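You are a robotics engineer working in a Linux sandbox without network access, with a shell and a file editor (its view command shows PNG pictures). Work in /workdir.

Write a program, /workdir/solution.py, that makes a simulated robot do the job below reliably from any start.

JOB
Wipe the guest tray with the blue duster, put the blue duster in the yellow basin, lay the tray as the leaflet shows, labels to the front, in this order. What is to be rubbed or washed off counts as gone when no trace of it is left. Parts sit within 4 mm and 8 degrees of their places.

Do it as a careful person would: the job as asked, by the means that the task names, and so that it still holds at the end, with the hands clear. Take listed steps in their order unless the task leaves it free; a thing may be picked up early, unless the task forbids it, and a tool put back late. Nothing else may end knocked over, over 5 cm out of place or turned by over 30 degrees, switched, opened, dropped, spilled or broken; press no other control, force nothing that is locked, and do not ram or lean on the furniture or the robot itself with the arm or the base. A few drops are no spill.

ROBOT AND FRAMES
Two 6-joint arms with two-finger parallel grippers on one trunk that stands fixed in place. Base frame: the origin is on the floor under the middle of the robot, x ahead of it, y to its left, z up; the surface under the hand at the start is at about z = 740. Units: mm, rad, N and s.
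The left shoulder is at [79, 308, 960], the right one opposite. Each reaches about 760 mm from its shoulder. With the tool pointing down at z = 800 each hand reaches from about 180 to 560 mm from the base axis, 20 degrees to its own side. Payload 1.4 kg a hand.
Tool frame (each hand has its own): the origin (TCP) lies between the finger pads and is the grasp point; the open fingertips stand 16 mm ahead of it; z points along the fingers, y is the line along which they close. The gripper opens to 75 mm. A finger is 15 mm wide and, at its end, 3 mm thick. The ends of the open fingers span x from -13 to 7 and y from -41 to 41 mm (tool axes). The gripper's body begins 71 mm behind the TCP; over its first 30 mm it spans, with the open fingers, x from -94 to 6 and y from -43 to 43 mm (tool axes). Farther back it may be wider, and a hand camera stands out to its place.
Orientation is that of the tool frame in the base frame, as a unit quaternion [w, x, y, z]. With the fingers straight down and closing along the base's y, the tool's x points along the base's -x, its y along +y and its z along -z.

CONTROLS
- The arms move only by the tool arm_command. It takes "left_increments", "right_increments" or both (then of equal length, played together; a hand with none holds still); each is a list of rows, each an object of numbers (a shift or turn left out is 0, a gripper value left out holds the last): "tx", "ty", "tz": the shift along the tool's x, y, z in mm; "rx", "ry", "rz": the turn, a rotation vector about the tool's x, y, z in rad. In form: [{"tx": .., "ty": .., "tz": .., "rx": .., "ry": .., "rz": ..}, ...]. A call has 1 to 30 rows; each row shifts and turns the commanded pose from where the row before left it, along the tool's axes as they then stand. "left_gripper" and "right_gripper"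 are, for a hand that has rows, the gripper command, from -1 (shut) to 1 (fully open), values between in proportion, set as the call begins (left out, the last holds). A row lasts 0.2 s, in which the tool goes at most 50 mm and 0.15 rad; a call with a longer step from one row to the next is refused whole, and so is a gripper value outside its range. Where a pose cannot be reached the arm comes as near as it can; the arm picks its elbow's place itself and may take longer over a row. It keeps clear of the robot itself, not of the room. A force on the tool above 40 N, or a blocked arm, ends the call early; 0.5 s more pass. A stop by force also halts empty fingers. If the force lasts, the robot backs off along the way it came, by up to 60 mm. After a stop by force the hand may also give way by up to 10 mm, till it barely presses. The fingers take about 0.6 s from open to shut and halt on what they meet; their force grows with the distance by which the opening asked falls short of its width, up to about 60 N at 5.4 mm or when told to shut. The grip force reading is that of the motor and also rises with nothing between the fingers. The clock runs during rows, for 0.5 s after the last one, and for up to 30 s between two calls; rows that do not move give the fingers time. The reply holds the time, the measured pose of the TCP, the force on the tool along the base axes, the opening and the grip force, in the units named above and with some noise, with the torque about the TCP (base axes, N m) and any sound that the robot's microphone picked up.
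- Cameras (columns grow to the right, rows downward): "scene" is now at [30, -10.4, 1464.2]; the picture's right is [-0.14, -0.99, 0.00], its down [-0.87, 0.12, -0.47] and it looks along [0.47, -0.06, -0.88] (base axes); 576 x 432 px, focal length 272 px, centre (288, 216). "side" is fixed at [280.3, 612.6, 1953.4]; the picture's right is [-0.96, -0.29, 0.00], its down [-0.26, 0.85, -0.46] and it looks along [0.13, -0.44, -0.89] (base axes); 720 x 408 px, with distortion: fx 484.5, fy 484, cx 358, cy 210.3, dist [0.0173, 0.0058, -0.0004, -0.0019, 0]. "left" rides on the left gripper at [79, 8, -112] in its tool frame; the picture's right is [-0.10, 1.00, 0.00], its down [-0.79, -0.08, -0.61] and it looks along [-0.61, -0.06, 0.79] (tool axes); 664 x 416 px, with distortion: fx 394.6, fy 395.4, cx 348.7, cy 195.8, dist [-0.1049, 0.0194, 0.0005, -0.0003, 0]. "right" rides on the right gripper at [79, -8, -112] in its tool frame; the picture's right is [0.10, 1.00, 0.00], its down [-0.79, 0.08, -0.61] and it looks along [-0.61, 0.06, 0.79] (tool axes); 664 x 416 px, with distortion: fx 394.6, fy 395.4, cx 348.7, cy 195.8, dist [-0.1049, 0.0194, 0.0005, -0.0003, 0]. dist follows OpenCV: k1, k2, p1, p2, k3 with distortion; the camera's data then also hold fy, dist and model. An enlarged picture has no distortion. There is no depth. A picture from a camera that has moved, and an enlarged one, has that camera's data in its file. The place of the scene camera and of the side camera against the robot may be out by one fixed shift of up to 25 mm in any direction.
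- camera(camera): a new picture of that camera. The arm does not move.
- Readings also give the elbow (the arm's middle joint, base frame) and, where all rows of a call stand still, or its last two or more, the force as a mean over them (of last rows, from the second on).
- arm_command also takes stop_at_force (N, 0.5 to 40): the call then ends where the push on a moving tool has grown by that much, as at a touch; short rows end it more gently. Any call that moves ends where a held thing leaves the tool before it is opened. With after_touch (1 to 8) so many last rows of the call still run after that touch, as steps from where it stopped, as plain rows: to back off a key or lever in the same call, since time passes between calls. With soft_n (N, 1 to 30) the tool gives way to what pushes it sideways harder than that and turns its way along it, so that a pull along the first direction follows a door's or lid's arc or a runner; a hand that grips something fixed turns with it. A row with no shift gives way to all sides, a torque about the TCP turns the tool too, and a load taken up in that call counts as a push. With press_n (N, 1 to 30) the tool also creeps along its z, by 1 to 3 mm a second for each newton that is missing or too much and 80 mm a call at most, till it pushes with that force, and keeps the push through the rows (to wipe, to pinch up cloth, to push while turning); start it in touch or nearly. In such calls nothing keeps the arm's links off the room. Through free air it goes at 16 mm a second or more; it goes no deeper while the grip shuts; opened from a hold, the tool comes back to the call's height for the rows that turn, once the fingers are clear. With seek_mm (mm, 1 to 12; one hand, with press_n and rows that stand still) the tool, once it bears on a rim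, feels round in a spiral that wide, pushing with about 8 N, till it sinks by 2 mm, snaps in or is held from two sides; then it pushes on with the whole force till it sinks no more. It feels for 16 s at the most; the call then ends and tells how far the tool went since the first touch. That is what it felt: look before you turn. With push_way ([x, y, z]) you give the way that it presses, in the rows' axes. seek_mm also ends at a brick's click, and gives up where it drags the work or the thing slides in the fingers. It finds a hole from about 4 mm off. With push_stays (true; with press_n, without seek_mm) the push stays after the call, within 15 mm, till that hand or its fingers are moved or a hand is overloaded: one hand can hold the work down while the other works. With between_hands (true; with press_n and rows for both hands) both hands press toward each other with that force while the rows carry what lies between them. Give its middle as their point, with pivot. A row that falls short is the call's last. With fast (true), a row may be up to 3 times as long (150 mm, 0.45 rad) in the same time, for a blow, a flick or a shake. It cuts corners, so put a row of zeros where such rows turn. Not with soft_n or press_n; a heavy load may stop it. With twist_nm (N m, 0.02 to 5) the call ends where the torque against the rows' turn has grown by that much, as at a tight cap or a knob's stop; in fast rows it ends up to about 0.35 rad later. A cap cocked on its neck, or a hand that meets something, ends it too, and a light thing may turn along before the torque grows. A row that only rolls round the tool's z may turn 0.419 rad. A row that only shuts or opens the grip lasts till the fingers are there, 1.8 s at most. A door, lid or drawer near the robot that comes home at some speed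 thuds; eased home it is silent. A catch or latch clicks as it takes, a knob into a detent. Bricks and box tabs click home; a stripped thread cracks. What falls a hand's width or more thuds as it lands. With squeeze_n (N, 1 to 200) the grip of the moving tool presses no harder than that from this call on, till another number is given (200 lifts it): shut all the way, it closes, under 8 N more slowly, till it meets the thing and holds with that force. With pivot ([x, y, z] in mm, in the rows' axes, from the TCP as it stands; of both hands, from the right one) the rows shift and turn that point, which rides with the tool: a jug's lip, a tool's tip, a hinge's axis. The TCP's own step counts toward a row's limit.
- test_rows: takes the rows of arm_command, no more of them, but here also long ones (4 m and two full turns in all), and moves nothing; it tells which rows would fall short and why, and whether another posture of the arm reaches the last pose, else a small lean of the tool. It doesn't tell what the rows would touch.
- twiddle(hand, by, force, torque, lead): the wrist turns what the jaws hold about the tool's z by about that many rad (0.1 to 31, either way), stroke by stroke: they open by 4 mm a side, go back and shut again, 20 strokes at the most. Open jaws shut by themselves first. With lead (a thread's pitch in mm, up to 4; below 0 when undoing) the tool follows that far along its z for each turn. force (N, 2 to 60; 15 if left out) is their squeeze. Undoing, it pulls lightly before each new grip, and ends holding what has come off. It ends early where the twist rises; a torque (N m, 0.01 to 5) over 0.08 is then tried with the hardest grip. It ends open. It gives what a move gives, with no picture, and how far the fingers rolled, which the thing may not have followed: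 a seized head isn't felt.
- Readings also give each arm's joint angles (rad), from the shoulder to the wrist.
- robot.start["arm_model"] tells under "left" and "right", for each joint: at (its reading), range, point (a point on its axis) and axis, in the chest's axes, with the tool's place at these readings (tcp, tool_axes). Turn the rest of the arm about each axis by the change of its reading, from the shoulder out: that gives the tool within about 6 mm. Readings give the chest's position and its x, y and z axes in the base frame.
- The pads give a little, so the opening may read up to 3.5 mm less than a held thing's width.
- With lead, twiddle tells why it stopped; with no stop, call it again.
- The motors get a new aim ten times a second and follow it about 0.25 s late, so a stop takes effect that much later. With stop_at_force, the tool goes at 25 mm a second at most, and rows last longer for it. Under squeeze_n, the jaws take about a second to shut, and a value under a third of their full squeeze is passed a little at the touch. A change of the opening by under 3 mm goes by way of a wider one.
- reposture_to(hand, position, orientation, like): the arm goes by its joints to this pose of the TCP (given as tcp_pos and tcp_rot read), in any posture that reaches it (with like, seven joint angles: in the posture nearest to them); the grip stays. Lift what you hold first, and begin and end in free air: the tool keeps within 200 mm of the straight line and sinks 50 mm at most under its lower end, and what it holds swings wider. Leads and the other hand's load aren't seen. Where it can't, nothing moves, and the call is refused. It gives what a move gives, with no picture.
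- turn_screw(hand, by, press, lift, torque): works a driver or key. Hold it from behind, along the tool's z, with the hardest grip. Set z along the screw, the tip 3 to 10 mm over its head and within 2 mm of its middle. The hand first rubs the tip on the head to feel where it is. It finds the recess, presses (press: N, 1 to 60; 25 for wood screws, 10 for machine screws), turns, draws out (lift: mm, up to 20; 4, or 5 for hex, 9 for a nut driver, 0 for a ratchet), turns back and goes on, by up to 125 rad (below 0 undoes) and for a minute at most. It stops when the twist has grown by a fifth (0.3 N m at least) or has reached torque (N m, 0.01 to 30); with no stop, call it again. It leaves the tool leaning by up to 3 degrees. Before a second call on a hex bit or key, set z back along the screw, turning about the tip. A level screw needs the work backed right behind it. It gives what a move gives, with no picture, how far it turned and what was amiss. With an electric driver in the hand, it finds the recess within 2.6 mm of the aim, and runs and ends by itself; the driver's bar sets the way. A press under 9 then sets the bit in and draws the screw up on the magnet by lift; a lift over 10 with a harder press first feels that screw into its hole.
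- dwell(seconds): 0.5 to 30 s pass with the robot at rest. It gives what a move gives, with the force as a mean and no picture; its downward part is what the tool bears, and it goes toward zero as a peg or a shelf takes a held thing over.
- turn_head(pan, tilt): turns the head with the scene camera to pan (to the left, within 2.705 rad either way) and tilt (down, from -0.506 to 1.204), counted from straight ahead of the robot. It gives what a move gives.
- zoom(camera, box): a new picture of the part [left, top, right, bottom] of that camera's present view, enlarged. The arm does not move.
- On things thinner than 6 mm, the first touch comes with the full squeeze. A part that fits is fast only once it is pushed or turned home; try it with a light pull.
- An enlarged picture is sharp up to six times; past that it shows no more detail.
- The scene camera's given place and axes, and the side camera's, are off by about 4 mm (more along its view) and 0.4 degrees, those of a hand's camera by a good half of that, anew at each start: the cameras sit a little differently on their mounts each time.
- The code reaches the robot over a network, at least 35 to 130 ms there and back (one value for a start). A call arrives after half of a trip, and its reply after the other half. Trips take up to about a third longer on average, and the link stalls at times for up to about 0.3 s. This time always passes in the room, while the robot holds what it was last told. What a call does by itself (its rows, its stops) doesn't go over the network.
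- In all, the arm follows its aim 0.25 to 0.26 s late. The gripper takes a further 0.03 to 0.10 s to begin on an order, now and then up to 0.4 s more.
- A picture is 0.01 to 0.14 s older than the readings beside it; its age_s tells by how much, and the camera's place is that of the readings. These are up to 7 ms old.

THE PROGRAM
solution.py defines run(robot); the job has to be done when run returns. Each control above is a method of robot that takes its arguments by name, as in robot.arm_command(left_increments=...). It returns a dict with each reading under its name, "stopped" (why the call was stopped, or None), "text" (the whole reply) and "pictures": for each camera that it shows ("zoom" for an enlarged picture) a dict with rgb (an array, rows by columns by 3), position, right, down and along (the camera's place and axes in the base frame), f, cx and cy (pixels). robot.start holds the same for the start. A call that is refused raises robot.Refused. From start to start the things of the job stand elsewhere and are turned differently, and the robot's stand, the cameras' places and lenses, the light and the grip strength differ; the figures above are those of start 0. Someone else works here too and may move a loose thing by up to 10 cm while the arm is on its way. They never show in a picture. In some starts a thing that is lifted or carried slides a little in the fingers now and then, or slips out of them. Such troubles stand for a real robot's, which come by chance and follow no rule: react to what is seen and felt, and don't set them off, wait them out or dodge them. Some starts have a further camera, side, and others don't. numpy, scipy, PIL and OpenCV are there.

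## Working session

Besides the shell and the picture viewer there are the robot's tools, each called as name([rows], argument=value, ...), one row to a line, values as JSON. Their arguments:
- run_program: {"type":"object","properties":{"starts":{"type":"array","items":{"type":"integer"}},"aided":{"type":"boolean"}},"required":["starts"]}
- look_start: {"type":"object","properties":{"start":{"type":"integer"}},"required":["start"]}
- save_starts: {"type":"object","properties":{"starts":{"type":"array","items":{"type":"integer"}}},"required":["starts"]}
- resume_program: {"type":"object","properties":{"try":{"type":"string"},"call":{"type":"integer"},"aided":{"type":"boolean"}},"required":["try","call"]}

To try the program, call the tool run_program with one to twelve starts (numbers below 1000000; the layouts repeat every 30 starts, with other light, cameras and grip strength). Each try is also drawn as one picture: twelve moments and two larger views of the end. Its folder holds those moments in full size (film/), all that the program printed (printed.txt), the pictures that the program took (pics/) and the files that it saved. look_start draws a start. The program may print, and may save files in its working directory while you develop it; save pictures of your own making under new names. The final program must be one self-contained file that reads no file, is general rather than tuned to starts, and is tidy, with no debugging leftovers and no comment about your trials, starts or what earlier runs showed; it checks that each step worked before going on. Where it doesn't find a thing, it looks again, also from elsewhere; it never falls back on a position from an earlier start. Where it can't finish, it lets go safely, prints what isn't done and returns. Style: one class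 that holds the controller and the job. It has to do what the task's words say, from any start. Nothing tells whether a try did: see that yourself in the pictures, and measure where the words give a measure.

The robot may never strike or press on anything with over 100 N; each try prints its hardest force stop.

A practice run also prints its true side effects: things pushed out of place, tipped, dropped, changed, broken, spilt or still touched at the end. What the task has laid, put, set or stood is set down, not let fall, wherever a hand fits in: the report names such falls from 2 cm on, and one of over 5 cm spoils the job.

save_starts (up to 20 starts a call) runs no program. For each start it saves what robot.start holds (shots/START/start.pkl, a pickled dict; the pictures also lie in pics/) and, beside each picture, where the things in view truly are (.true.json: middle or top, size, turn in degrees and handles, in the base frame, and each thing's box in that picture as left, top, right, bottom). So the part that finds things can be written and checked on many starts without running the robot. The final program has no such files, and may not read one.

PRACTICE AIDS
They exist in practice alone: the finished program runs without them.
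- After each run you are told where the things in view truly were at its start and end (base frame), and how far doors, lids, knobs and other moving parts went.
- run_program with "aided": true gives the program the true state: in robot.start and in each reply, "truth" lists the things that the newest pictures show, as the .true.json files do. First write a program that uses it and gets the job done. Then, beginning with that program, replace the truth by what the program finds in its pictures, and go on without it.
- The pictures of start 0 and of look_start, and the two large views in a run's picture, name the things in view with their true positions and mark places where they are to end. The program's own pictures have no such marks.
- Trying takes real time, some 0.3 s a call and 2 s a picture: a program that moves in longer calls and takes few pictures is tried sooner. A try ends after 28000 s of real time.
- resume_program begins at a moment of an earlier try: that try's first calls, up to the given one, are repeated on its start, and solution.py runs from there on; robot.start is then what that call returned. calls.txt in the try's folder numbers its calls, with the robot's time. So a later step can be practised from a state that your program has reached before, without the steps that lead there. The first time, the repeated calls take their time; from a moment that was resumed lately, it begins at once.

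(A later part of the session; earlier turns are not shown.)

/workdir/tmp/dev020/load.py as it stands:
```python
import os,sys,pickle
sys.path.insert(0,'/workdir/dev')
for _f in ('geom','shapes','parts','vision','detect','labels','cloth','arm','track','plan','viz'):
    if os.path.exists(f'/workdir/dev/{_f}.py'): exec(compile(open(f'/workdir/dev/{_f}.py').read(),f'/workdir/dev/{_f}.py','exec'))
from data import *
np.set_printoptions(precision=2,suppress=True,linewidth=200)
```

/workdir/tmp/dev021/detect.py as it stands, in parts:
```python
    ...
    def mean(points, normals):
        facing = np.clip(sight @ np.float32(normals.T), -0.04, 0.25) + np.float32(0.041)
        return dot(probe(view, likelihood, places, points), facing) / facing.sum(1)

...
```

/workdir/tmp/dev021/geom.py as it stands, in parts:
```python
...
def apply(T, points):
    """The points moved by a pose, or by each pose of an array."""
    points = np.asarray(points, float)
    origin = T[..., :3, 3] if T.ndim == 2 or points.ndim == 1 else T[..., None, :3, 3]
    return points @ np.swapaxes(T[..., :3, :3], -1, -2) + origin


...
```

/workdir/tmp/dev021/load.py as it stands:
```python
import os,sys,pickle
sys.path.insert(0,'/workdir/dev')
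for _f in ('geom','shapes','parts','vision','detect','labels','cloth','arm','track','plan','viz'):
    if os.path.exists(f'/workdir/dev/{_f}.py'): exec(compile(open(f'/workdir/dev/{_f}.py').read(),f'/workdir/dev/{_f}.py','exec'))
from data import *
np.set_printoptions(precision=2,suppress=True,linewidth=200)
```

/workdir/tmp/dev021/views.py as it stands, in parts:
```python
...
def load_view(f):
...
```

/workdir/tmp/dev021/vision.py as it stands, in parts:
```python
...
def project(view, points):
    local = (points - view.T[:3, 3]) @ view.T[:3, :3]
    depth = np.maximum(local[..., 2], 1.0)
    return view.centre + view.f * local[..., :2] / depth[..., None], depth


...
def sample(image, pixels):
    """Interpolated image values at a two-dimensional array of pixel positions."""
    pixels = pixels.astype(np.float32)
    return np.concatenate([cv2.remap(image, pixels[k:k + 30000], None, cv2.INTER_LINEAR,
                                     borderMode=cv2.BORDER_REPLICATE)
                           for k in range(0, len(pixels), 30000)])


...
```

```bash
cd /workdir && cat dev/detect.py dev/ctl_job.py
```

```text
# ---------------------------------------------------------------- finding things

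SEARCH_AREA = ((130, 900), (-750, 900))


def level_grid(area, step, z):
    (x0, x1), (y0, y1) = area
    x, y = np.meshgrid(np.arange(x0, x1, step), np.arange(y0, y1, step), indexing="ij")
    return np.stack([x, y, np.full(x.shape, z)], -1)


def table_colour(view, screens=()):
    """The commonest colour in the middle of the table, where nothing stands on it or hides it."""
    places = level_grid(((230, 740), (-520, 680)), 8, TABLE).reshape(-1, 3)
    pixels = project(view, places)[0]
    shown = in_frame(view, pixels) & unobstructed(view.T[:3, 3], places, np.zeros(len(places)), screens)
    for thing in screens:
        if thing.shape is TRAY or thing.shape is BASIN:
            shown &= distance(places, thing.shape.solids[1], thing.T) > 20
    colours = sample(view.smooth, pixels[None, shown if shown.sum() > 50 else slice(None)])[0]
    typical = np.median(colours, 0)
    for reach in (0.3, 0.2, 0.15):
        misses = np.abs(np.log((colours + 4) / (typical + 4))).max(1)
        typical = np.median(colours[misses <= max(reach, misses.min())], 0)
    return typical


def colour_maps(view, screens=()):
    """For each known colour, how likely each pixel has it; the maps are half the picture's size."""
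    logs = np.log((cv2.pyrDown(view.rgb) + 4) / (table_colour(view, screens) + 4)).astype(np.float32)
    red, blue, light = logs[..., 0] - logs[..., 1], logs[..., 2] - logs[..., 1], logs[..., 1]
    maps = {}
    for name, (r, b, level, level_spread) in COLOURS.items():
        size, angle = float(np.hypot(r, b)), np.arctan2(b, r)
        c, s = float(np.cos(angle)), float(np.sin(angle))
        along, across = 0.018 + 0.2 * size, 0.018 + 0.07 * size
        miss = (((c * red + s * blue - size) / along) ** 2 + ((c * blue - s * red) / across) ** 2
                + ((light - level) / level_spread) ** 2)
        maps[name] = (1 + miss / 8) ** -5.5 / (along * across * level_spread)
    total = sum(maps.values()) + 0.5
    return {name: likelihood / total for name, likelihood in maps.items()}


def silhouette(view, thing, scale=1.0):
    pixels = project(view, apply(thing.T, thing.shape.skin[:, :3]))[0]
    return cv2.convexHull(np.rint(pixels * scale).astype(np.int32))


def unclaimed(view, maps, sought, things):
    """The map of a thing's colour, made undecided where others stand and on areas too large for it."""
    likelihood = maps[sought.colour]
    size = int(1.1 * sought.shape.radius * view.f / (view.T[2, 3] - TABLE))
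    taken = np.uint8(cv2.morphologyEx(cv2.blur(likelihood, (5, 5)), cv2.MORPH_OPEN, np.ones((size, size))) > 0.3)
    covered = np.zeros_like(taken)
    for thing in things:
        if thing.shape is not TRAY:
            alike = sought.colour in (thing.colour, "white", "slate")
            cv2.fillConvexPoly(taken if alike else covered, silhouette(view, thing, 0.5), 1)
    likelihood = np.maximum(likelihood, covered * np.float32(0.3))
    return np.where(cv2.dilate(taken, np.ones((3, 3))), np.float32(0.3), likelihood)


def probe(view, image, places, offsets):
    """The values of a half-size map at each offset from each place."""
    a, b = (np.float32(v @ view.T[:3, :3]) for v in (places - view.T[:3, 3], offsets))
    scale = np.float32(view.f / 2) / (a[:, 2:] + b[:, 2])
    columns, rows = ((a[:, k, None] + b[:, k]) * scale + np.float32(view.centre[k] / 2) for k in (0, 1))
    return np.concatenate([cv2.remap(image, columns[k:k + 30000], rows[k:k + 30000], cv2.INTER_LINEAR)
                           for k in range(0, len(places), 30000)])


def colour_scores(view, likelihood, shape, rest, places, yaws):
    """For places and turns: how much more of its colour a shape would cover than lie beside it."""
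    skin = shape.skin[shape.tinted & (shape.skin[:, 3:] @ rest[2, :3] > -0.5)]
    skin = skin[np.linspace(0, len(skin) - 1, min(len(skin), 71)).astype(int)]
    footprint = apply(rest, shape.skin[:, :3])
    outward = rz(np.arange(16) * np.pi / 8 + 0.13)[:, :, 0]
    beside = (footprint[(footprint @ outward.T).argmax(0)] + 9 * outward) * [1, 1, 0]
    beside = np.r_[beside, (beside + np.roll(beside, 1, 0)) / 2]
    outward = np.r_[outward, unit(outward + np.roll(outward, 1, 0))]
    beside, outward = np.r_[beside, beside + footprint[:, 2].max() * UP], np.r_[outward, -outward] + 0.1 * UP
    sight = np.float32(unit(view.T[:3, 3] - places))

    def mean(points, normals):
        facing = np.clip(sight @ np.float32(normals.T), -0.04, 0.25) + np.float32(0.041)
        return dot(probe(view, likelihood, places, points), facing) / facing.sum(1)

    return np.array([mean(apply(T @ rest, skin[:, :3]), skin[:, 3:] @ (T @ rest)[:3, :3].T)
                     - 0.7 * mean(apply(T, beside), apply(T, outward)) for T in pose(rz(yaws))]).T


def best_poses(scores, places, yaws, apart, period, count, least):
    """The highest scoring level poses that differ from each other."""
    found = []
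    while len(found) < count and scores.max() > least:
        i, j = np.unravel_index(scores.argmax(), scores.shape)
        found.append(flat(*places[i], yaws[j]))
        close = np.linalg.norm(places - places[i], axis=1) < apart
        scores[np.ix_(close, np.abs(wrap(yaws - yaws[j], period)) < 0.45)] = least
    return found


def propose(view, likelihood, shape, rest, area, count):
    """The most promising poses of a shape that lies in this way."""
    step = np.clip(shape.radius / 20, 3.5, 10)
    places = level_grid(area, step, TABLE).reshape(-1, 3)
    size = int((0.7 if shape is BASIN else 0.3) * shape.radius * view.f / (view.T[2, 3] - TABLE)) + 1
    near = cv2.dilate(cv2.blur(likelihood, (5, 5)), np.ones((size, size)))
    places = places[probe(view, near, places, apply(rest, shape.middle[None]))[:, 0] > 0.5]
    if not len(places):
        return []
    turns = shape.turns if abs(rest[2, 2]) > 0.9 else ONE_WAY
    yaws = np.zeros(1) if turns == ROUND else np.arange(0, 2 * np.pi / turns - 0.01, np.pi / 24)
    rough = colour_scores(view, likelihood, shape, rest, places, yaws[::6]).max(1)
    places = places[np.argsort(-rough)[:700]]
    scores = colour_scores(view, likelihood, shape, rest, places, yaws)
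    return [T @ rest for T in best_poses(scores, places, yaws, 3.5 * step, 2 * np.pi / turns, count, 0.2)]


def fit_level(view, thing, screens, shift):
    """Fits a thing that may only have slid and turned on what it stands on."""
    x, y, turn = level_spread(thing, shift)
    return fit(view, [thing], screens, middle_of(thing), spread(x, y, 0.01, 1e-4, 1e-4, turn))


def outweighs(result, rival, shape, margin):
    """Whether a fit has clearly more edges found than its rival, beyond those that chance would give."""
    gain = sum(sign * each.count * (each.support - 0.5 * shape.crisp) for sign, each in ((1, result), (-1, rival)))
    return gain > margin * max(result.count, rival.count)


def refit(view, thing, screens, shift):
    """A level fit. A holder with a row of like holes is also tried further along its length."""
    best = fit_level(view, thing, screens, shift)
    others = [screen for screen in screens if screen is not thing]
    doubtful = (thing.shape is STAND or thing.shape is RACK) and best.count > 25 and best.support < 0.85
    for slide in (-60, -45, -30, -15, 15, 30, 45, 60) if doubtful else ():
        trial = Record(shape=thing.shape, T=thing.T @ flat(slide, 0, 0))
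        result = fit_level(view, trial, others, 4.0)
        if outweighs(result, best, thing.shape, 0.03):
            best, result.motion = result, result.motion @ trial.T @ inv(thing.T)
    return best


def overlap(a, b):
    """Whether two things would stand in one another."""
    if np.linalg.norm(middle_of(a) - middle_of(b)) > a.shape.radius + b.shape.radius:
        return False
    for p, q in ((a, b), (b, a)):
        points = apply(p.T, np.r_[p.shape.skin[:, :3], (p.shape.skin[:, :3] + p.shape.middle) / 2])
        if any(distance(points, body, q.T).min() < -3 for body in q.shape.solids):
            return True
    return np.linalg.norm(middle_of(a) - middle_of(b)) < 8


def support_level(place, known):
    """The height of the table, or of the floor of the tray or the basin, at this place."""
    for thing in known:
        if thing.shape is TRAY or thing.shape is BASIN:
            body = thing.shape.solids[0]
            if (np.abs(apply(inv(thing.T), place)[:2]) < [body.length / 2, body.width / 2]).all():
                return thing.T[2, 3] + thing.shape.floor
    return TABLE


def candidates(view, maps, thing, known, rests, area, count):
    """Poses that a thing may have, each with a measure of how well the picture bears it out."""
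    likelihood = unclaimed(view, maps, thing, known)
    found = []
    for rest in rests:
        for T in propose(view, likelihood, thing.shape, rest, area, count):
            trial = Record(shape=thing.shape, colour=thing.colour, T=T)
            trial.T[2, 3] += support_level(middle_of(trial), known) - TABLE
            result = fit_level(view, trial, known + view.blinds, 4 + thing.shape.radius / 60)
            trial.T = result.motion @ trial.T
            turn = trial.T @ inv(rest)
            tint = colour_scores(view, likelihood, thing.shape, rest, turn[None, :3, 3],
                                 np.array([heading(turn)]))[0, 0]
            shown = result.count / len(contour(thing.shape, trial.T, view.T[:3, 3])[0])
            trial.merit = result.support / thing.shape.crisp * min(0.65 + 0.5 * tint, 1) * min(0.4 + shown, 1)
            found.append(trial)
    return found


def find(view, maps, missing, known, tumbled=False, area=SEARCH_AREA):
    """Gives those of the missing things that the picture shows their poses; the clearest go first."""
    missing, known = list(missing), list(known)
    for least, count in ((0.9, 3), (0.8, 5), (0.65, 7)):
        found = []
        for kind in {(id(thing.shape), thing.colour): thing for thing in missing}.values():
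            alike = sum(thing.shape is kind.shape and thing.colour == kind.colour for thing in missing)
            rests = kind.shape.rests if tumbled else kind.shape.rests[:1]
            found += candidates(view, maps, kind, known, rests, area, count * alike)
        for trial in sorted(found, key=lambda trial: -trial.merit):
            takers = [thing for thing in missing if thing.shape is trial.shape and thing.colour == trial.colour]
            if (takers and trial.merit > least and not any(overlap(trial, other) for other in known)
                    and sum(np.linalg.norm(place - middle_of(trial)) < 15 for place in takers[0].missed_at) < 2):
                takers[0].T, takers[0].doubt = trial.T, 2.5
                missing = [thing for thing in missing if thing is not takers[0]]
                known.append(takers[0])


def find_tray(view, maps, tray):
    """Finds the tray and corrects the camera's height and lean, so that it lies on the table."""
    mask = cv2.morphologyEx(cv2.medianBlur(maps["tray"], 3), cv2.MORPH_CLOSE, np.ones((13, 13)))
    mask = np.dstack([100 + 100 * cv2.pyrUp(mask)] * 3)
    masked = Record(rgb=mask, smooth=mask, T=view.T, f=view.f, centre=view.centre)
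    eye, trials = view.T[:3, 3], []
    for T in propose(view, maps["tray"], TRAY, np.eye(4), SEARCH_AREA, 2):
        points, outward = TRAY.edges[:, :3], TRAY.edges[:, 6:9]
        averted = (dot(outward, points) > 0) & (dot(outward, unit(apply(inv(T), eye) - points)) < 0.1)
        rim = Record(edges=TRAY.edges[averted], wall=TRAY.wall, screens=[])
        depth = np.outer(*[np.r_[unit(T[:3, 3] - eye), 0, 0, 0]] * 2)
        trial = Record(T=T)
        for picture, trial.shape, prior in (
                (masked, rim, spread(10, 10, 5, 0.001, 0.001, 0.06) + 25 ** 2 * depth),
                (masked, rim, spread(4, 4, 3, 0.004, 0.004, 0.01) + 12 ** 2 * depth),
                (view, TRAY, spread(1, 1, 1, 0.007, 0.007, 0.003) + 5 ** 2 * depth)):
            result = fit(picture, [trial], [PLATE], trial.T[:3, 3], prior)
            trial.T, trial.support = result.motion @ trial.T, result.support
        trials.append(trial)
    best = max(trials, key=lambda trial: trial.support, default=None)
    if best and best.support > 0.7 * TRAY.crisp:
        lean = twist(np.r_[0, 0, 0, np.cross(best.T[:3, 2], UP)], eye)
        level = lean @ best.T
        view.T = shifted(lean @ view.T, (TABLE - level[2, 3]) * UP)
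        away = level[:2, 1] @ level[:2, 3] > 0
        tray.T = flat(*level[:2, 3], TABLE, heading(level) + (0 if away else np.pi))


def find_leaflet(view, leaflet):
    """Finds the leaflet by its margin, which is brighter than what lies around it."""
    light = np.log(cv2.pyrDown(view.smooth).min(-1) + 10)
    points, outward = LEAFLET.edges[::2, :3], LEAFLET.edges[::2, 6:9]

    def contrast(places, R, chosen):
        inner, outer = (probe(view, light, places, (points + d * outward)[chosen] @ R.T) for d in (-4, 5))
        return np.tanh((inner - outer) / 0.15).mean(1)

    places = level_grid(SEARCH_AREA, 4, TABLE).reshape(-1, 3)
    rough = contrast(places, rz(-np.pi / 2), np.abs(points[:, 0]) < 45)
    places = places[np.argsort(-rough)[:2500]]
    yaws = np.arange(-0.5, 0.5, 0.02) - np.pi / 2
    scores = np.array([contrast(places, R, slice(None)) for R in rz(yaws)]).T
    for T in best_poses(scores, places, yaws, 20, 2 * np.pi, 3, 0.3):
        trial = Record(shape=LEAFLET, T=T)
        result = fit_level(view, trial, [PLATE], 4.0)
        if result.support > 0.6 * LEAFLET.crisp:
            leaflet.T = result.motion @ T
            return

    # ------------------------------------------------------------ the job

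    def work(self):
        if self.first_survey() and self.basin.T is not None:
            self.wiped = self.wipe()
            if self.duster_in_basin():
                self.lay_tray()

    def finish(self):
        """Empties the hands and takes them clear."""
        for arm in self.arms:
            if self.still_holds(arm):
                self.give_back(arm)
            self.park(arm)

    def left_undone(self):
        if self.tray.T is None:
            return ["everything: the tray was not found"]
        return (["wiping the tray"] * (not self.wiped) + ["putting the duster in the basin"] * (not self.duster_in_basin())
                + [f"laying the {part.name}" for part in self.parts if not self.in_place(part, 1.6)])


def run(robot):
    job = GuestTray(robot)
    try:
        job.work()
    except robot.Refused as refusal:
        print("Stopped early, as a call was refused:", refusal)
    job.finish()
    undone = job.left_undone()
    print("Not done: " + ", ".join(undone) if undone else "Done: tray wiped, duster in the basin, tray laid.")
```

```bash
cd /workdir && cat dev/vision.py
```

```text
# ---------------------------------------------------------------- pictures

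def make_view(picture, T):
    """A picture with its camera's pose; its blinds are the parts of the robot that hide things in it."""
    rgb = picture["rgb"].astype(np.float32)
    return Record(rgb=rgb, smooth=cv2.GaussianBlur(rgb, (0, 0), 0.7), T=T, f=picture["f"], blinds=[PLATE],
                  centre=np.array([picture["cx"], picture["cy"]]) - 0.5)


def given_pose(picture):
    return squared(pose(np.c_[picture["right"], picture["down"], picture["along"]], picture["position"]))


def project(view, points):
    local = (points - view.T[:3, 3]) @ view.T[:3, :3]
    depth = np.maximum(local[..., 2], 1.0)
    return view.centre + view.f * local[..., :2] / depth[..., None], depth


def on_level(view, pixels, z):
    """Where the rays through these pixels meet the level z."""
    pixels = np.asarray(pixels, float)
    rays = np.concatenate([(pixels - view.centre) / view.f, np.ones_like(pixels[..., :1])], -1)
    rays = rays @ view.T[:3, :3].T
    return view.T[:3, 3] + rays * ((z - view.T[2, 3]) / rays[..., 2:])


def in_frame(view, pixels, margin=2):
    size = np.array(view.rgb.shape[1::-1])
    return ((pixels > margin) & (pixels < size - 1 - margin)).all(-1)


def sample(image, pixels):
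    """Interpolated image values at a two-dimensional array of pixel positions."""
    pixels = pixels.astype(np.float32)
    return np.concatenate([cv2.remap(image, pixels[k:k + 30000], None, cv2.INTER_LINEAR,
                                     borderMode=cv2.BORDER_REPLICATE)
                           for k in range(0, len(pixels), 30000)])


def hidden(eye, points, screen, T, margin):
    """Which points lie behind or in the convex screen (grown by the margin) that stands at T."""
    middle, rays = apply(T, screen.middle) - eye, points - eye
    near = middle @ middle - (rays @ middle) ** 2 / dot(rays, rays) < (screen.radius + 2 * abs(margin)) ** 2
    if near.any():
        start = screen.planes[:, :3] @ apply(inv(T), eye) + screen.planes[:, 3] - margin
        rate = rays[near] @ T[:3, :3] @ screen.planes[:, :3].T
        cross = -start / np.where(np.abs(rate) < 1e-9, 1e-9, rate)
        enter = np.where(rate < 0, cross, 0).max(1)
        near[near] = enter < np.minimum(np.where(rate >= 0, cross, 1).min(1), 1)
    return near


def contour(shape, T, eye):
    """Points and tangents of the edges that a shape at T shows to an eye."""
    eye = apply(inv(T), eye)
    edges = shape.edges
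    points, tangents, first, second = (edges[:, k:k + 3] for k in (0, 3, 6, 9))
    sight = unit(eye - points)
    a, b = dot(first, sight) > 0, dot(second, sight) > 0
    middle = unit(first + second)
    across = unit(np.cross(tangents, sight))
    across *= np.sign(dot(across, middle))[:, None]
    points = points + edges[:, 12:] * np.where((a & b)[:, None], middle, across)
    shown = (a | b) & ~(a & b & (edges[:, 12] > 1.6))
    points, tangents = [points[shown]], [tangents[shown]]
    z, radius, slope = shape.wall.T
    cosine = (radius + slope * (eye[2] - z)) / max(np.hypot(*eye[:2]), 1e-6)
    z, radius, slope, cosine = (v[np.abs(cosine) < 0.98] for v in (z, radius, slope, cosine))
    for side in (-1, 1):
        angle = np.arctan2(eye[1], eye[0]) + side * np.arccos(cosine)
        c, s = np.cos(angle), np.sin(angle)
        points.append(np.c_[radius * c, radius * s, z])
        tangents.append(unit(np.c_[slope * c, slope * s, np.ones_like(z)]))
    points, tangents = np.vstack(points), np.vstack(tangents)
    for screen in shape.screens:
        shown = ~hidden(eye, points, screen, np.eye(4), -0.6)
        points, tangents = points[shown], tangents[shown]
    return apply(T, points), tangents @ T[:3, :3].T


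def unobstructed(eye, points, owners, things):
    """Which points no thing hides; owners holds for each point the id of the thing it lies on."""
    shown = np.ones(len(points), bool)
    for thing in things:
        for screen in thing.shape.screens:
            shown &= (owners == id(thing)) | ~hidden(eye, points, screen, thing.T, thing.shape.halo)
    return shown


def visible_edges(view, things, screens):
    """The edges that the picture should show, each with the number of its thing."""
    eye = view.T[:3, 3]
    found = [contour(thing.shape, thing.T, eye) for thing in things]
    points, tangents = (np.vstack([f[k] for f in found]) for k in (0, 1))
    numbers = np.repeat(np.arange(len(things)), [len(f[0]) for f in found])
    pixels, depth = project(view, points)
    along = project(view, points + tangents)[0] - pixels
    keep = in_frame(view, pixels) & (depth > 30) & (np.linalg.norm(along, axis=1) * depth > 0.2 * view.f)
    if keep.any():
        keep[keep] = unobstructed(eye, points[keep], np.array([id(thing) for thing in things])[numbers[keep]], screens)
    return Record(points=points[keep], pixels=pixels[keep], depth=depth[keep], numbers=numbers[keep],
                  normals=unit(along[keep])[:, ::-1] * [1, -1])


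def edge_profiles(view, edges, reach):
    """How strongly the colour steps across each edge, at offsets from -reach to reach pixels."""
    offsets = np.arange(-reach - 1, reach + 2)[None, :, None]
    line = edges.pixels[:, None] + offsets * edges.normals[:, None]
    along = edges.normals[:, None, ::-1] * [1, -1]
    before, centre, after = (sample(view.smooth, line + k * along) for k in (-1.5, 0, 1.5))
    colour = (before + centre + after) / 3
    level = cv2.blur(colour.mean(-1), (5, 1))[:, 1:-1] + 20

    def size(step):
        grey = step.mean(-1, keepdims=True)
        return np.sqrt(grey[..., 0] ** 2 + 1.5 * ((step - grey) ** 2).sum(-1)) / level

    across, lengthwise = size(colour[:, 2:] - colour[:, :-2]), size((after - before)[:, 1:-1])
    return np.maximum(across - 0.5 * lengthwise, 0) * in_frame(view, line[:, 1:-1], 1)


def edge_peaks(profiles):
    """Saturated strength of each local maximum of the profiles, and its refined offset."""
    before, here, after = profiles[:, :-2], profiles[:, 1:-1], profiles[:, 2:]
    peak = (here >= before) & (here > after)
    shift = 0.5 * (before - after) / np.minimum(before - 2 * here + after, -1e-6)
    offset = np.arange(here.shape[1]) - here.shape[1] // 2 + np.where(peak, shift, 0)
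    rival = maximum_filter1d(here, 9, axis=1)
    return peak * here ** 2 / (here ** 2 + 0.05 ** 2) * np.sqrt(here / (rival + 1e-6)), offset


def edge_rates(view, edges, pivot):
    """Pixels that each edge moves across itself for a shift of, and a turn about, the pivot."""
    R = view.T[:3, :3]
    ray = (edges.pixels - view.centre) / view.f
    slope = np.c_[edges.normals, -dot(edges.normals, ray)] * (view.f / edges.depth)[:, None] @ R.T
    return np.c_[slope, np.cross(edges.points - pivot, slope)]


def reach_of(rates):
    """Pixels by which most edges move for a step as large as expected."""
    return np.percentile(np.linalg.norm(rates, axis=1), 80) if len(rates) > 12 else 0.0


def search_step(strength, rates, rng):
    """The step, in units of its prior spread, that puts the most edges on colour steps."""
    size, middle = rates.shape[1], strength.shape[1] // 2
    if reach_of(rates) < 1.5:
        return np.zeros(size)
    rows = rng.permutation(len(rates))[:65 * size]
    strength, rates = strength[rows], rates[rows]
    extent = np.sqrt((rates ** 2).sum(1).mean())
    stiffness = rates.T @ rates / len(rates)
    steps = np.vstack([np.zeros(size), 1.2 * rng.standard_normal((40 * size ** 2, size))])
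    for blur in np.geomspace(max(extent / 3, 1.5), 0.9, size + 1):
        blurred = strength.copy()
        for d in range(-int(3 * blur), int(3 * blur) + 1):
            blurred = np.maximum(blurred, np.roll(strength, d, 1) * np.exp(-0.5 * (d / blur) ** 2))
        blurred -= 0.7 * blurred.mean(1, keepdims=True)
        columns = np.clip(np.rint(steps @ rates.T).astype(int) + middle, 0, 2 * middle)
        scores = blurred[np.arange(len(rows)), columns].mean(1) - 0.024 * (steps ** 2).mean(1)
        best = steps[np.argsort(-scores)[:size ** 2]]
        jitter = np.linalg.cholesky(np.linalg.inv(stiffness / (0.4 * blur) ** 2 + 4 * np.eye(size)))
        steps = np.vstack([best, np.repeat(best, 25, 0) + rng.standard_normal((25 * len(best), size)) @ jitter.T])
    return best[0]


def refine_step(strength, offset, rates, noise, width, gone, step):
    """Improves a step, which adds to one gone before, by the colour steps next to the edges."""
    rows = np.arange(len(rates))
    for _ in range(5):
        match = strength / (1 + ((offset - (rates @ step)[:, None]) / width) ** 2) ** 2
        column = match.argmax(1)
        weight = match[rows, column] / noise / 3
        certainty = rates.T @ (rates * weight[:, None]) + np.eye(len(step))
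        step = np.linalg.solve(certainty, rates.T @ (weight * offset[rows, column]) - gone)
    return step, certainty


def level_spread(thing, shift):
    """The spread of sliding and turning for a thing whose ends may be off by a shift."""
    round_one = thing.shape.turns == ROUND and abs(thing.T[2, 2]) > 0.9
    return np.array([shift, shift, 1e-4 if round_one else shift / max(0.7 * thing.shape.radius, 40)])


def fit(view, things, screens, pivot, prior, loose=False):
    """Moves the things as one body until their edges lie on the picture's.

    The prior is the covariance of a shift of, and a turn about, the pivot. If they are loose, each
    may also slide and turn by itself as far as its doubt allows. The result holds the common step
    and what the picture tells of it (information), the share of the edges that was found (support),
    and for each thing its own pose, doubt, support and count of edges.
    """
    rng = np.random.default_rng(0)
    root = np.linalg.cholesky(prior)
    moved = [Record(shape=thing.shape, T=thing.T) for thing in things]
    others = [s for s in screens if not any(s is thing for thing in things)]
    spreads = np.array([level_spread(thing, thing.doubt) for thing in things if loose]).reshape(-1, 3)
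    gone = np.zeros(6 + spreads.size)
    result = Record(step=np.zeros(6), information=np.zeros((6, 6)), support=0.0, count=0, motion=np.eye(4),
                    each=[Record(T=thing.T, doubt=np.inf, support=0.0, count=0) for thing in things])
    for stage, scale, width in (("all", 1.0, 2.5), ("all", 0.25, 2.5), ("each", 1.0, 1.5), ("each", 0.0, 1.0)):
        edges = visible_edges(view, moved, moved + others)
        if len(edges.points) < 12:
            break
        rates = np.zeros((len(edges.points), len(gone)))
        rates[:, :6] = edge_rates(view, edges, pivot + result.step[:3]) @ root
        groups = [(edges.numbers >= 0, slice(0, 6))] if stage == "all" else []
        for k in np.unique(edges.numbers) if loose and stage == "each" else ():
            groups.append((edges.numbers == k, slice(6 + 3 * k, 9 + 3 * k)))
            rates[groups[-1]] = edge_rates(view, edges, middle_of(moved[k]))[groups[-1][0]][:, [0, 1, 5]] * spreads[k]
        extent = scale * max((reach_of(rates[group]) for group in groups), default=0.0)
        strength, offset = edge_peaks(edge_profiles(view, edges, int(min(3 * extent, 120)) + 7))
        step = np.zeros(len(gone))
        for rows, columns in groups:
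            step[columns] = scale * search_step(strength[rows], scale * rates[rows, columns], rng)
        noise = 0.5 ** 2 + (0.3 * view.f / edges.depth) ** 2
        step, certainty = refine_step(strength, offset, rates, noise, width, gone, step)
        gone += step
        found = (strength * np.exp(-(offset - (rates @ step)[:, None]) ** 2 / (4 * noise[:, None]))).max(1)
        left = np.linalg.inv(certainty)
        result.step, result.support, result.count = root @ gone[:6], found.mean(), len(found)
        result.information = np.linalg.inv(root @ left[:6, :6] @ root.T) - np.linalg.inv(prior)
        result.motion = twist(result.step, pivot)
        for k, (thing, copy, own) in enumerate(zip(things, moved, result.each)):
            if loose:
                x, y, turn = gone[6 + 3 * k:9 + 3 * k] * spreads[k]
                own.T = twist(np.array([x, y, 0, 0, 0, turn]), middle_of(thing)) @ thing.T
                own.doubt = thing.doubt * np.sqrt(np.diag(left)[6 + 3 * k:8 + 3 * k].max())
            copy.T = result.motion @ own.T
            own.count = np.count_nonzero(edges.numbers == k)
            own.support = found[edges.numbers == k].sum() / max(own.count, 1)
    return result
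```

```bash
cd /workdir && cat dev/shapes.py | sed -n 1,107p; ls runs | tail -30; cat tmp/crop.py; cat dev/data.py
```

```text
# ---------------------------------------------------------------- shapes
# A shape stands on z = 0 with its front towards -y. Its edges are rows of point, tangent, the two
# adjoining normals and rounding radius. Screens hide what is behind them; solids are kept clear of.

def outline(length, width, corner, step=4.0):
    """Points and outward normals round a rectangle with rounded corners (or a circle)."""
    points, normals = [], []
    half = np.array([length / 2 - corner, width / 2 - corner, 0])
    for k, signs in enumerate(([1, 1, 0], [-1, 1, 0], [-1, -1, 0], [1, -1, 0])):
        centre, after = half * signs, half * [-signs[1], signs[0], 0]
        count = int(np.ceil(corner * np.pi / 2 / step))
        for angle in (k + (np.arange(count) + 0.5) / max(count, 1)) * np.pi / 2:
            normals.append(rz(angle)[:, 0])
            points.append(centre + corner * normals[-1])
        count = int(np.linalg.norm(after - centre) / step)
        for share in (np.arange(count) + 0.5) / max(count, 1):
            normals.append(rz((k + 1) * np.pi / 2)[:, 0])
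            points.append(centre + (after - centre) * share + corner * normals[-1])
    return np.array(points), np.array(normals)


def brim(length, width, corner, z, facing=1, rounding=0.0, inward=False, x=0.0, step=4.0):
    """The edge between a wall and a level face that looks up (1) or down (-1)."""
    points, normals = outline(length, width, corner, step)
    normals = -normals if inward else normals
    level = np.tile(UP * facing, (len(points), 1))
    points = points + [x, 0, z] - rounding * (normals + level)
    return np.c_[points, np.cross(UP, normals), normals, level, np.full(len(points), rounding)]


def ring(diameter, z, **options):
    return brim(diameter, diameter, diameter / 2, z, **options)


def posts(length, width, low, high, rounding=0.0):
    """The four upright edges of a block."""
    return np.array([[sx * (length / 2 - rounding), sy * (width / 2 - rounding), z, *UP,
                      sx, 0, 0, 0, sy, 0, rounding]
                     for sx in (-1, 1) for sy in (-1, 1) for z in np.arange(low + 2, high - 1, 4.0)])


def block(length, width, height, rounding=0.0):
    return [brim(length, width, rounding, height, 1, rounding),
            brim(length, width, rounding, 0, -1, rounding),
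            posts(length, width, rounding, height - rounding, rounding)]


def lathe(profile):
    """Points on the wall of a turned body, whose outline depends on where it is seen from."""
    rows = []
    for (z0, r0), (z1, r1) in zip(profile, profile[1:]):
        count = int(np.hypot(z1 - z0, r1 - r0) / 4)
        for share in (np.arange(count) + 0.5) / max(count, 1):
            rows.append([z0 + (z1 - z0) * share, r0 + (r1 - r0) * share, (r1 - r0) / (z1 - z0)])
    return np.array(rows).reshape(-1, 3)


def convex(points):
    points = np.array(points, float)
    middle = points.mean(0)
    return Record(points=points, planes=np.unique(ConvexHull(points).equations.round(5), axis=0),
                  middle=middle, radius=np.linalg.norm(points - middle, axis=1).max())


def box(x, y, z):
    return convex([[a, b, c] for a in x for b in y for c in z])


def slab(length, width, height):
    return box((-length / 2, length / 2), (-width / 2, width / 2), (0, height))


def turned(profile):
    angles = np.arange(20) * np.pi / 10
    return convex([[r * np.cos(a), r * np.sin(a), z] for z, r in profile for a in angles])


def solid(length, width, corner, low, high, wall=0.0, frame=np.eye(4)):
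    """An upright prism with rounded corners; with a wall thickness, only its wall."""
    return Record(length=length, width=width, corner=corner, low=low, high=high, wall=wall, frame=frame)


def distance(points, body, T):
    """How far points lie outside a solid of a thing at T."""
    local = apply(inv(T @ body.frame), points)
    x = np.abs(local[..., 0]) - body.length / 2 + body.corner
    y = np.abs(local[..., 1]) - body.width / 2 + body.corner
    side = np.hypot(np.maximum(x, 0), np.maximum(y, 0)) + np.minimum(np.maximum(x, y), 0) - body.corner
    if body.wall:
        side = np.maximum(side, -side - body.wall)
    level = np.maximum(local[..., 2] - body.high, body.low - local[..., 2])
    return np.hypot(np.maximum(side, 0), np.maximum(level, 0)) + np.minimum(np.maximum(side, level), 0)


def surface(body):
    """Rows of point and normal, spread over the outside of a solid."""
    height = body.high - body.low
    step = np.sqrt(body.length * body.width + (body.length + body.width) * height) / 7
    rim, normals = outline(body.length, body.width, body.corner, step)
    rows = [np.c_[rim + z * UP, normals]
            for z in np.linspace(body.low + 1, body.high - 1, int(height / step) + 2)]
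    for share in (0.3, 0.65, 0.9):
        face = share * rim[::1 if share > 0.5 else 3]
        rows += [np.c_[face + z * UP, np.tile(facing * UP, (len(face), 1))]
                 for z, facing in ((body.low, -1), (body.high, 1))]
    rows = np.vstack(rows)
    return np.c_[apply(body.frame, rows[:, :3]), rows[:, 3:] @ body.frame[:3, :3].T]
020_start0
020_start1
020_start13
020_start14
020_start15
020_start16
020_start17
020_start5
020_start6
020_start7
021_start0
021_start1
021_start10
021_start13
021_start15
021_start16
021_start17
021_start2
021_start21
021_start25
021_start3
021_start7
022_start10
022_start17
022_start2
022_start21
022_start25
022_start3
023_start26
023_start3
# crop.py RUN start:NNN:name[:scale] ... : crops round a thing, raw beside overlay
from views import *
run=sys.argv[1]; tiles=[]
for a in sys.argv[2:]:
    s,n,name,*k=a.split(':'); f=glob.glob(f'/workdir/runs/{run}_start{s}/v{int(n):03d}_*.jpg')[0]
    v,W,m,st=load_view(f); t=[t for t in W.values() if name.replace('_',' ') in t.name][0]
    px,dp=project(v,middle_of(t)); r=int((float(k[0]) if k else 1.4)*t.shape.radius*v.f/dp); S=300/(2*r)
    M=np.array([[S,0,150-S*px[0]],[0,S,150-S*px[1]]]); im=cv2.warpAffine(v.rgb,M,(300,300),flags=cv2.INTER_CUBIC).clip(0,255).astype(np.uint8); ov=im.copy()
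    T=[x for x in W.values() if x.T is not None and x.shape is not DUSTER]; e=visible_edges(v,T,T+v.blinds)
    for p in e.pixels@M[:,:2].T+M[:,2]: cv2.circle(ov,tuple(np.rint(p).astype(int).tolist()),1,(255,0,0),-1)
    cv2.putText(im,a,(3,12),0,.4,(255,0,0)); tiles.append(np.hstack([im,ov]))
if len(tiles)%2: tiles.append(0*tiles[0])
cv2.imwrite('/workdir/tmp/a.png',np.vstack([np.hstack(tiles[k:k+2]) for k in range(0,len(tiles),2)])[:,:,::-1])
import glob,json,cv2,pickle,numpy as np
def loadpic(f):
    p=json.load(open(f[:-4]+'.json'))
    for k in('position','right','down','along'): p[k]=np.array(p[k])
    p['rgb']=cv2.imread(f)[:,:,::-1].copy(); return p
def mosaic(s):
    d=sorted(glob.glob(f'/workdir/runs/*_start{s}/mosaic.png'))[-1]
    m=pickle.load(open(d[:-3]+'pkl','rb'))['mosaic']; m['rgb']=cv2.imread(d)[:,:,::-1].copy(); return m
def truth(s):
    T={}
    for c in ['scene','side','left','right']:
        try:
            for t in json.load(open(f'/workdir/shots/{s}/pics/000_{c}.true.json'))['things']: T[t['name']]=t
        except FileNotFoundError: pass
    return T
def save(f,rgb): cv2.imwrite(f,np.ascontiguousarray(rgb[:,:,::-1]))
def loadv(run,pat):
    from load import make_view,make_things
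    d=sorted(glob.glob('/workdir/runs/'+run+'*'))[-1]; f=sorted(glob.glob(f'{d}/v*{pat}*.jpg'))[0]
    m=pickle.load(open(f[:-3]+'pkl','rb')); c=m['centre']+0.5
    v=make_view(dict(rgb=cv2.imread(f)[:,:,::-1],f=m['f'],cx=c[0],cy=c[1]),m['T']); W=make_things()
    for n,T in m['things'].items():
        if n in W: W[n].T=T
    return v,W,m
```

```bash
cd /workdir && cat dev/debug.py; ls runs/021_start1 | grep -i cover | head -40
```

```text
# ---- development only
import pickle as _pickle
np.set_printoptions(precision=1, suppress=True, linewidth=200)
_count = [0]


def keep(view, name, things=None, **extra):
    _count[0] += 1
    f = f"v{_count[0]:03d}_{name}".replace(" ", "_")
    cv2.imwrite(f + ".jpg", view.rgb[:, :, ::-1].astype(np.uint8), [cv2.IMWRITE_JPEG_QUALITY, 96])
    _pickle.dump(dict(T=view.T, f=view.f, centre=view.centre,
                      things={n: t.T for n, t in (things or {}).items()}, **extra), open(f + ".pkl", "wb"))
    return f


_trace = open("trace.txt", "w", buffering=1)


def log(*words):
    print(*words, file=_trace)


class Late(BaseException):
    pass


_limit = 1700
_work = GuestTray.work


def _new_work(self):
    global _limit
    try:
        _work(self)
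    except Late:
        print("LATE")
    _limit = 0


GuestTray.work = _new_work


class Traced:
    """Logs every call."""
    def __init__(self, robot, job):
        self._robot, self._job, self.start, self.Refused, self.n, self.clock = robot, job, robot.start, robot.Refused, 0, 0
        self.truth, self.scene = {}, False

    def __getattr__(self, name):
        def call(**kw):
            r = getattr(self._robot, name)(**kw)
            self.n += 1
            if r.get("truth"):
                self.truth = {**(getattr(self, "truth", {}) if kw.get("camera") == "scene" and self.scene else {}), **{t["name"]: t for t in (r["truth"]["things"] if isinstance(r["truth"], dict) else r["truth"])}}
            self.scene = kw.get("camera") == "scene"
            if _limit and self.clock > _limit:
                raise Late()
            if "clock" in r:
                self.last, self.clock = r, r["clock"]
            if name in ("arm_command", "reposture_to"):
                arm = [a for a in self._job.arms if a.name + "_increments" in kw or kw.get("hand") == a.name][0]
                q = read_joints(r, arm.name)
                extra = [l for l in r["text"].split("\n") if not l.startswith(("left", "right", "clock", "chest", "head"))]
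                opts = {k: (len(v) if k.endswith("ments") else round(v, 2) if isinstance(v, float) else v) for k, v in kw.items() if k not in ("position", "orientation")}
                log(f"  #{self.n} {r['clock']:.1f}", name[:3], *[f"{k[:7]}={v}" for k, v in opts.items()], "tcp", np.array(r[arm.name + "_tcp_pos"]).round(),
                    "lag", ((solve_joints(arm.side, arm.command) - q) * 1000).round(), "F", r[arm.name + "_force"], "gap", r[arm.name + "_finger_gap"], r["stopped"] or "", *extra)
            return r
        return call


_init = GuestTray.__init__


def _traced_init(self, robot):
    _init(self, Traced(robot, self))


GuestTray.__init__ = _traced_init


def _fmt(v):
    if isinstance(v, Record):
        if getattr(v, "kind", "") == "hook":
            return f"<hook {v.arm.name} cost {v.cost:.1f} way {v.way.round()} q {readings_for(v.arm, v.tool).round(2)}>"
        if getattr(v, "kind", "") == "borrow":
            return f"<borrow {v.arm.name} w{v.width:.0f} tilt{np.degrees(np.arccos(np.clip(-v.tool[2, 2], -1, 1))):.0f}>"
        if hasattr(v, "kind"):
            return f"<{v.kind} {v.arm.name} cost {v.cost:.1f} w{v.width:.0f} op{v.opening:.0f}/{v.release:.0f} tilt{np.degrees(np.arccos(np.clip(-v.tool[2, 2], -1, 1))):.0f} to {v.target[:3, 3].round()}>"
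        if hasattr(v, "support"):
            return f"<sup {v.support:.2f} n{v.count} {v.step[:3]} {(v.step[3:] * 1000).round()}>"
        return getattr(v, "name", "<>")
    if isinstance(v, list):
        return "[" + " ".join(_fmt(x) for x in v) + "]"
    if isinstance(v, float):
        return f"{v:.1f}"
    return "" if callable(v) or isinstance(v, np.ndarray) else str(v)


def _wrap(name, before=True):
    old = getattr(GuestTray, name)

    def new(self, *a, **k):
        if before:
            log(f"{name}(", *[_fmt(x) for x in a], ")")
        r = old(self, *a, **k)
        if r is not None and name != "survey" and not (name in ("sight", "inspect") and r):
            log(f" {name} ->", _fmt(r))
        return r
    setattr(GuestTray, name, new)


for _n in ("take", "put", "rub", "lay", "nudge", "hook", "fetch", "visit", "survey", "give_back", "follow_tray"):
    _wrap(_n)
_wrap("enter")
for _n in ("insert", "line_up", "fit_grip", "settle", "sight", "inspect", "hindrances"):
    _wrap(_n, False)
_look, _overview, _fit_level = GuestTray.look, GuestTray.overview, fit_level


def _new_look(self, arm, sought=None):
    before = {t.name: t.T for t in self.standing()}
    view = _look(self, arm, sought)
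    f = keep(view, arm.name + "_" + (arm.held.name if arm.held else sought.name if sought else ""), self.things, tool=true_tool(arm), gap=arm.gap,
             held=arm.held and arm.held.name, grip=arm.grip, truth=self.robot.truth, q=arm.q, clarity=view.clarity, doubts={n: t.doubt for n, t in self.things.items()})
    _last[0] = f
    notes = [f"{n}:{c:.2f}{(self.things[n].T - before[n])[:2, 3]}" for n, c in view.clarity.items()
             if c < 0.55 or sought and n == sought.name or np.linalg.norm((self.things[n].T - before[n])[:2, 3]) > 1.5]
    log("  look", f, _fmt(view.agreement), "" if view.agreement.placed else "UNPLACED", *notes, "DISTURBED" * self.disturbed)
    return view


_last = [None]
_fit_grip = GuestTray.fit_grip


def _new_fit_grip(self, arm, view):
    r = _fit_grip(self, arm, view)
    m = _pickle.load(open(_last[0] + ".pkl", "rb"))
    m["grip"] = arm.grip
    _pickle.dump(m, open(_last[0] + ".pkl", "wb"))
    return r


GuestTray.fit_grip = _new_fit_grip


def _new_overview(self, points=None):
    view = _overview(self, points)
    log("  overview", keep(view, "scene", self.things, truth=self.robot.truth))
    return view


def fit_level(view, thing, screens, shift):
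    r = _fit_level(view, thing, screens, shift)
    if hasattr(thing, "name") and (view.f < 600 or r.support < 0.6 * thing.shape.crisp or np.linalg.norm(r.step[:3]) > 2):
        log("   fit", thing.name, _fmt(r))
    return r


GuestTray.look, GuestTray.overview = _new_look, _new_overview
_find_marks = find_marks


def find_marks(*a):
    m = _find_marks(*a)
    print("marks", len(m), m[np.argsort(-m[:, 2])][:6] * [1, 1, 100] if len(m) < 40 else np.percentile(m[:, 2] * 100, [0, 10, 50, 90, 100]).round())
    return m



_forget, _read_label, _find, _lay = forget, read_label, find, GuestTray.lay


def forget(thing):
    if thing.T is not None:
        log("   FORGET", thing.name, thing.T[:3, 3].round())
    _forget(thing)


def read_label(view, thing, screens):
    _read_label(view, thing, screens)
    if thing.label is not None and view.f < 600:
        log("   label", thing.name, np.degrees(label_guess(thing)).round())


def find(view, maps, missing, known, *a):
    _find(view, maps, missing, known, *a)
    log("   find", *[f"{t.name}:" + ("-" if t.T is None else f"{t.T[:3, 3].round()}{'' if upright(t.T) else 'LYING'}") for t in missing])


def _new_lay(self, thing):
    try:
        _lay(self, thing)
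    except Exception:
        import traceback
        print(traceback.format_exc()[-700:])
        log(traceback.format_exc())
        for arm in self.arms:
            if arm.held:
                self.give_back(arm)
    if thing.T is not None and self.ready(thing):
        m = inv(home_pose(thing)) @ thing.T
        log(" LAID" if self.laid(thing) else " NOT LAID", thing.name, m[:3, 3], "due", (thing.T - due_pose(thing))[:2, 3], round(np.degrees(np.abs(wrap(label_turns(thing) - heading(m))).min()), 1))


GuestTray.lay = _new_lay
_finish = GuestTray.finish


def _new_finish(self):
    _finish(self)
    print(round(self.robot.clock), "s; tries", "".join(str(p.tries) for p in self.parts))
    _pickle.dump({n: (t.T, t.label) for n, t in self.things.items()}, open("end.pkl", "wb"))


GuestTray.finish = _new_finish
v157_right_back_cover.jpg
v157_right_back_cover.pkl
v158_right_back_cover.jpg
v158_right_back_cover.pkl
v159_right_back_cover.jpg
v159_right_back_cover.pkl
v160_right_back_cover.jpg
v160_right_back_cover.pkl
v161_right_back_cover.jpg
v161_right_back_cover.pkl
v162_right_back_cover.jpg
v162_right_back_cover.pkl
v163_right_back_cover.jpg
v163_right_back_cover.pkl
v164_right_back_cover.jpg
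v164_right_back_cover.pkl
v165_right_back_cover.jpg
v165_right_back_cover.pkl
v166_right_back_cover.jpg
v166_right_back_cover.pkl
v168_left_back_cover.jpg
v168_left_back_cover.pkl
v182_left_back_cover.jpg
v182_left_back_cover.pkl
v196_left_back_cover.jpg
v196_left_back_cover.pkl
v209_right_front_cover.jpg
v209_right_front_cover.pkl
v210_right_front_cover.jpg
v210_right_front_cover.pkl
v211_right_front_cover.jpg
v211_right_front_cover.pkl
v212_right_front_cover.jpg
v212_right_front_cover.pkl
v213_right_front_cover.jpg
v213_right_front_cover.pkl
v214_right_front_cover.jpg
v214_right_front_cover.pkl
```

```bash
cd /workdir && cat tmp/views.py dev/views.py 2>/dev/null | head -40; cat > tmp/rect.py <<'E'
from views import *
tiles=[]
for a in sys.argv[1:]:
    run,s,n,name=a.split(':'); f=glob.glob(f'/workdir/runs/{run}_start{s}/v{int(n):03d}_*.jpg')[0]
    v,W,m,st=load_view(f); t=[t for t in W.values() if name.replace('_',' ') in t.name][0]
    g=(np.arange(400)-199.5)/5
    x,y=np.meshgrid(g,-g); P=apply(t.T,np.c_[x.ravel(),y.ravel(),np.full(x.size,t.shape.height)])
    im=sample(v.rgb,project(v,P)[0].reshape(400,400,2)).clip(0,255).astype(np.uint8)
    r=np.hypot(x,y); prof=[im[(r>k/2)&(r<=k/2+.5)].mean() for k in range(64)]
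    print(a,np.round(prof).astype(int).tolist())
    tiles.append(im)
cv2.imwrite('/workdir/tmp/a.png',np.hstack(tiles)[:,:,::-1])
E
./py ../tmp/rect.py 021:1:158:back_cover 021:1:210:front_cover 021:1:211:front_cover
```

```text
from load import *
import json,re
def load_view(f):
    m=pickle.load(open(f[:-3]+'pkl','rb')); c=m['centre']+0.5
    v=make_view(dict(rgb=cv2.imread(f)[:,:,::-1],f=m['f'],cx=c[0],cy=c[1]),m['T']); W=make_things()
    for n,T in m['things'].items(): W[n].T=T
    held=m.get('held'); st=[t for t in W.values() if t.T is not None and t.name!=held]
    if 'tool' in m:
        v.blinds.append(Record(T=m['tool'],shape=hand_shape(m['gap'])))
    v.screens=st+v.blinds
    if held:
        W[held].T=m['tool']@m['grip']; v.screens.append(Record(T=W[held].T,shape=W[held].shape))
    return v,W,m,st
def hand_views(d):
    """file, arm, given camera pose, lag"""
    J=[json.load(open(f)) for f in sorted(glob.glob(d+'/pics/*_zoom.json'),key=lambda f:int(os.path.basename(f).split('_')[0]))]
    J=[j for j in J if j['f']<600]; out=[]; lag={}; held=None
    for l in open(d+'/trace.txt'):
        m=re.match(r'  #\d+ [\d.]+ arm .*(left|right)_in?=.* lag \[([^]]*)\]',l)
        if m: lag[m.group(1)]=np.array(m.group(2).split(),float)
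        m=re.match(r'  look (v\d+_(left|right)\S*) ',l)
        if m: out.append((f'{d}/{m.group(1)}.jpg',m.group(2),given_pose(J[len(out)]),lag.get(m.group(2),np.zeros(6))))
    assert len(out)==len(J),(len(out),len(J))
    return out
021:1:158:back_cover [155, 155, 155, 156, 156, 156, 155, 156, 156, 156, 156, 156, 156, 156, 156, 156, 156, 156, 156, 156, 156, 156, 156, 156, 156, 156, 156, 156, 156, 156, 156, 156, 156, 155, 146, 140, 149, 156, 156, 156, 155, 153, 140, 124, 128, 144, 151, 150, 150, 149, 149, 148, 148, 148, 148, 148, 147, 125, 80, 52, 51, 53, 55, 57]
021:1:210:front_cover [153, 153, 152, 153, 152, 152, 153, 153, 153, 153, 153, 153, 153, 153, 153, 153, 153, 153, 153, 154, 154, 154, 154, 154, 155, 155, 155, 154, 154, 154, 154, 154, 154, 152, 144, 138, 147, 153, 154, 153, 153, 150, 139, 125, 130, 147, 153, 153, 152, 152, 152, 152, 152, 151, 151, 151, 146, 128, 97, 80, 78, 78, 77, 76]
021:1:211:front_cover [82, 82, 82, 81, 81, 81, 81, 82, 81, 81, 81, 81, 81, 81, 81, 81, 81, 81, 82, 82, 82, 82, 82, 82, 82, 83, 83, 83, 83, 83, 83, 83, 83, 82, 79, 76, 79, 83, 83, 83, 83, 82, 78, 69, 70, 78, 81, 81, 81, 80, 79, 79, 78, 78, 77, 77, 77, 80, 81, 81, 81, 83, 83, 83]
```

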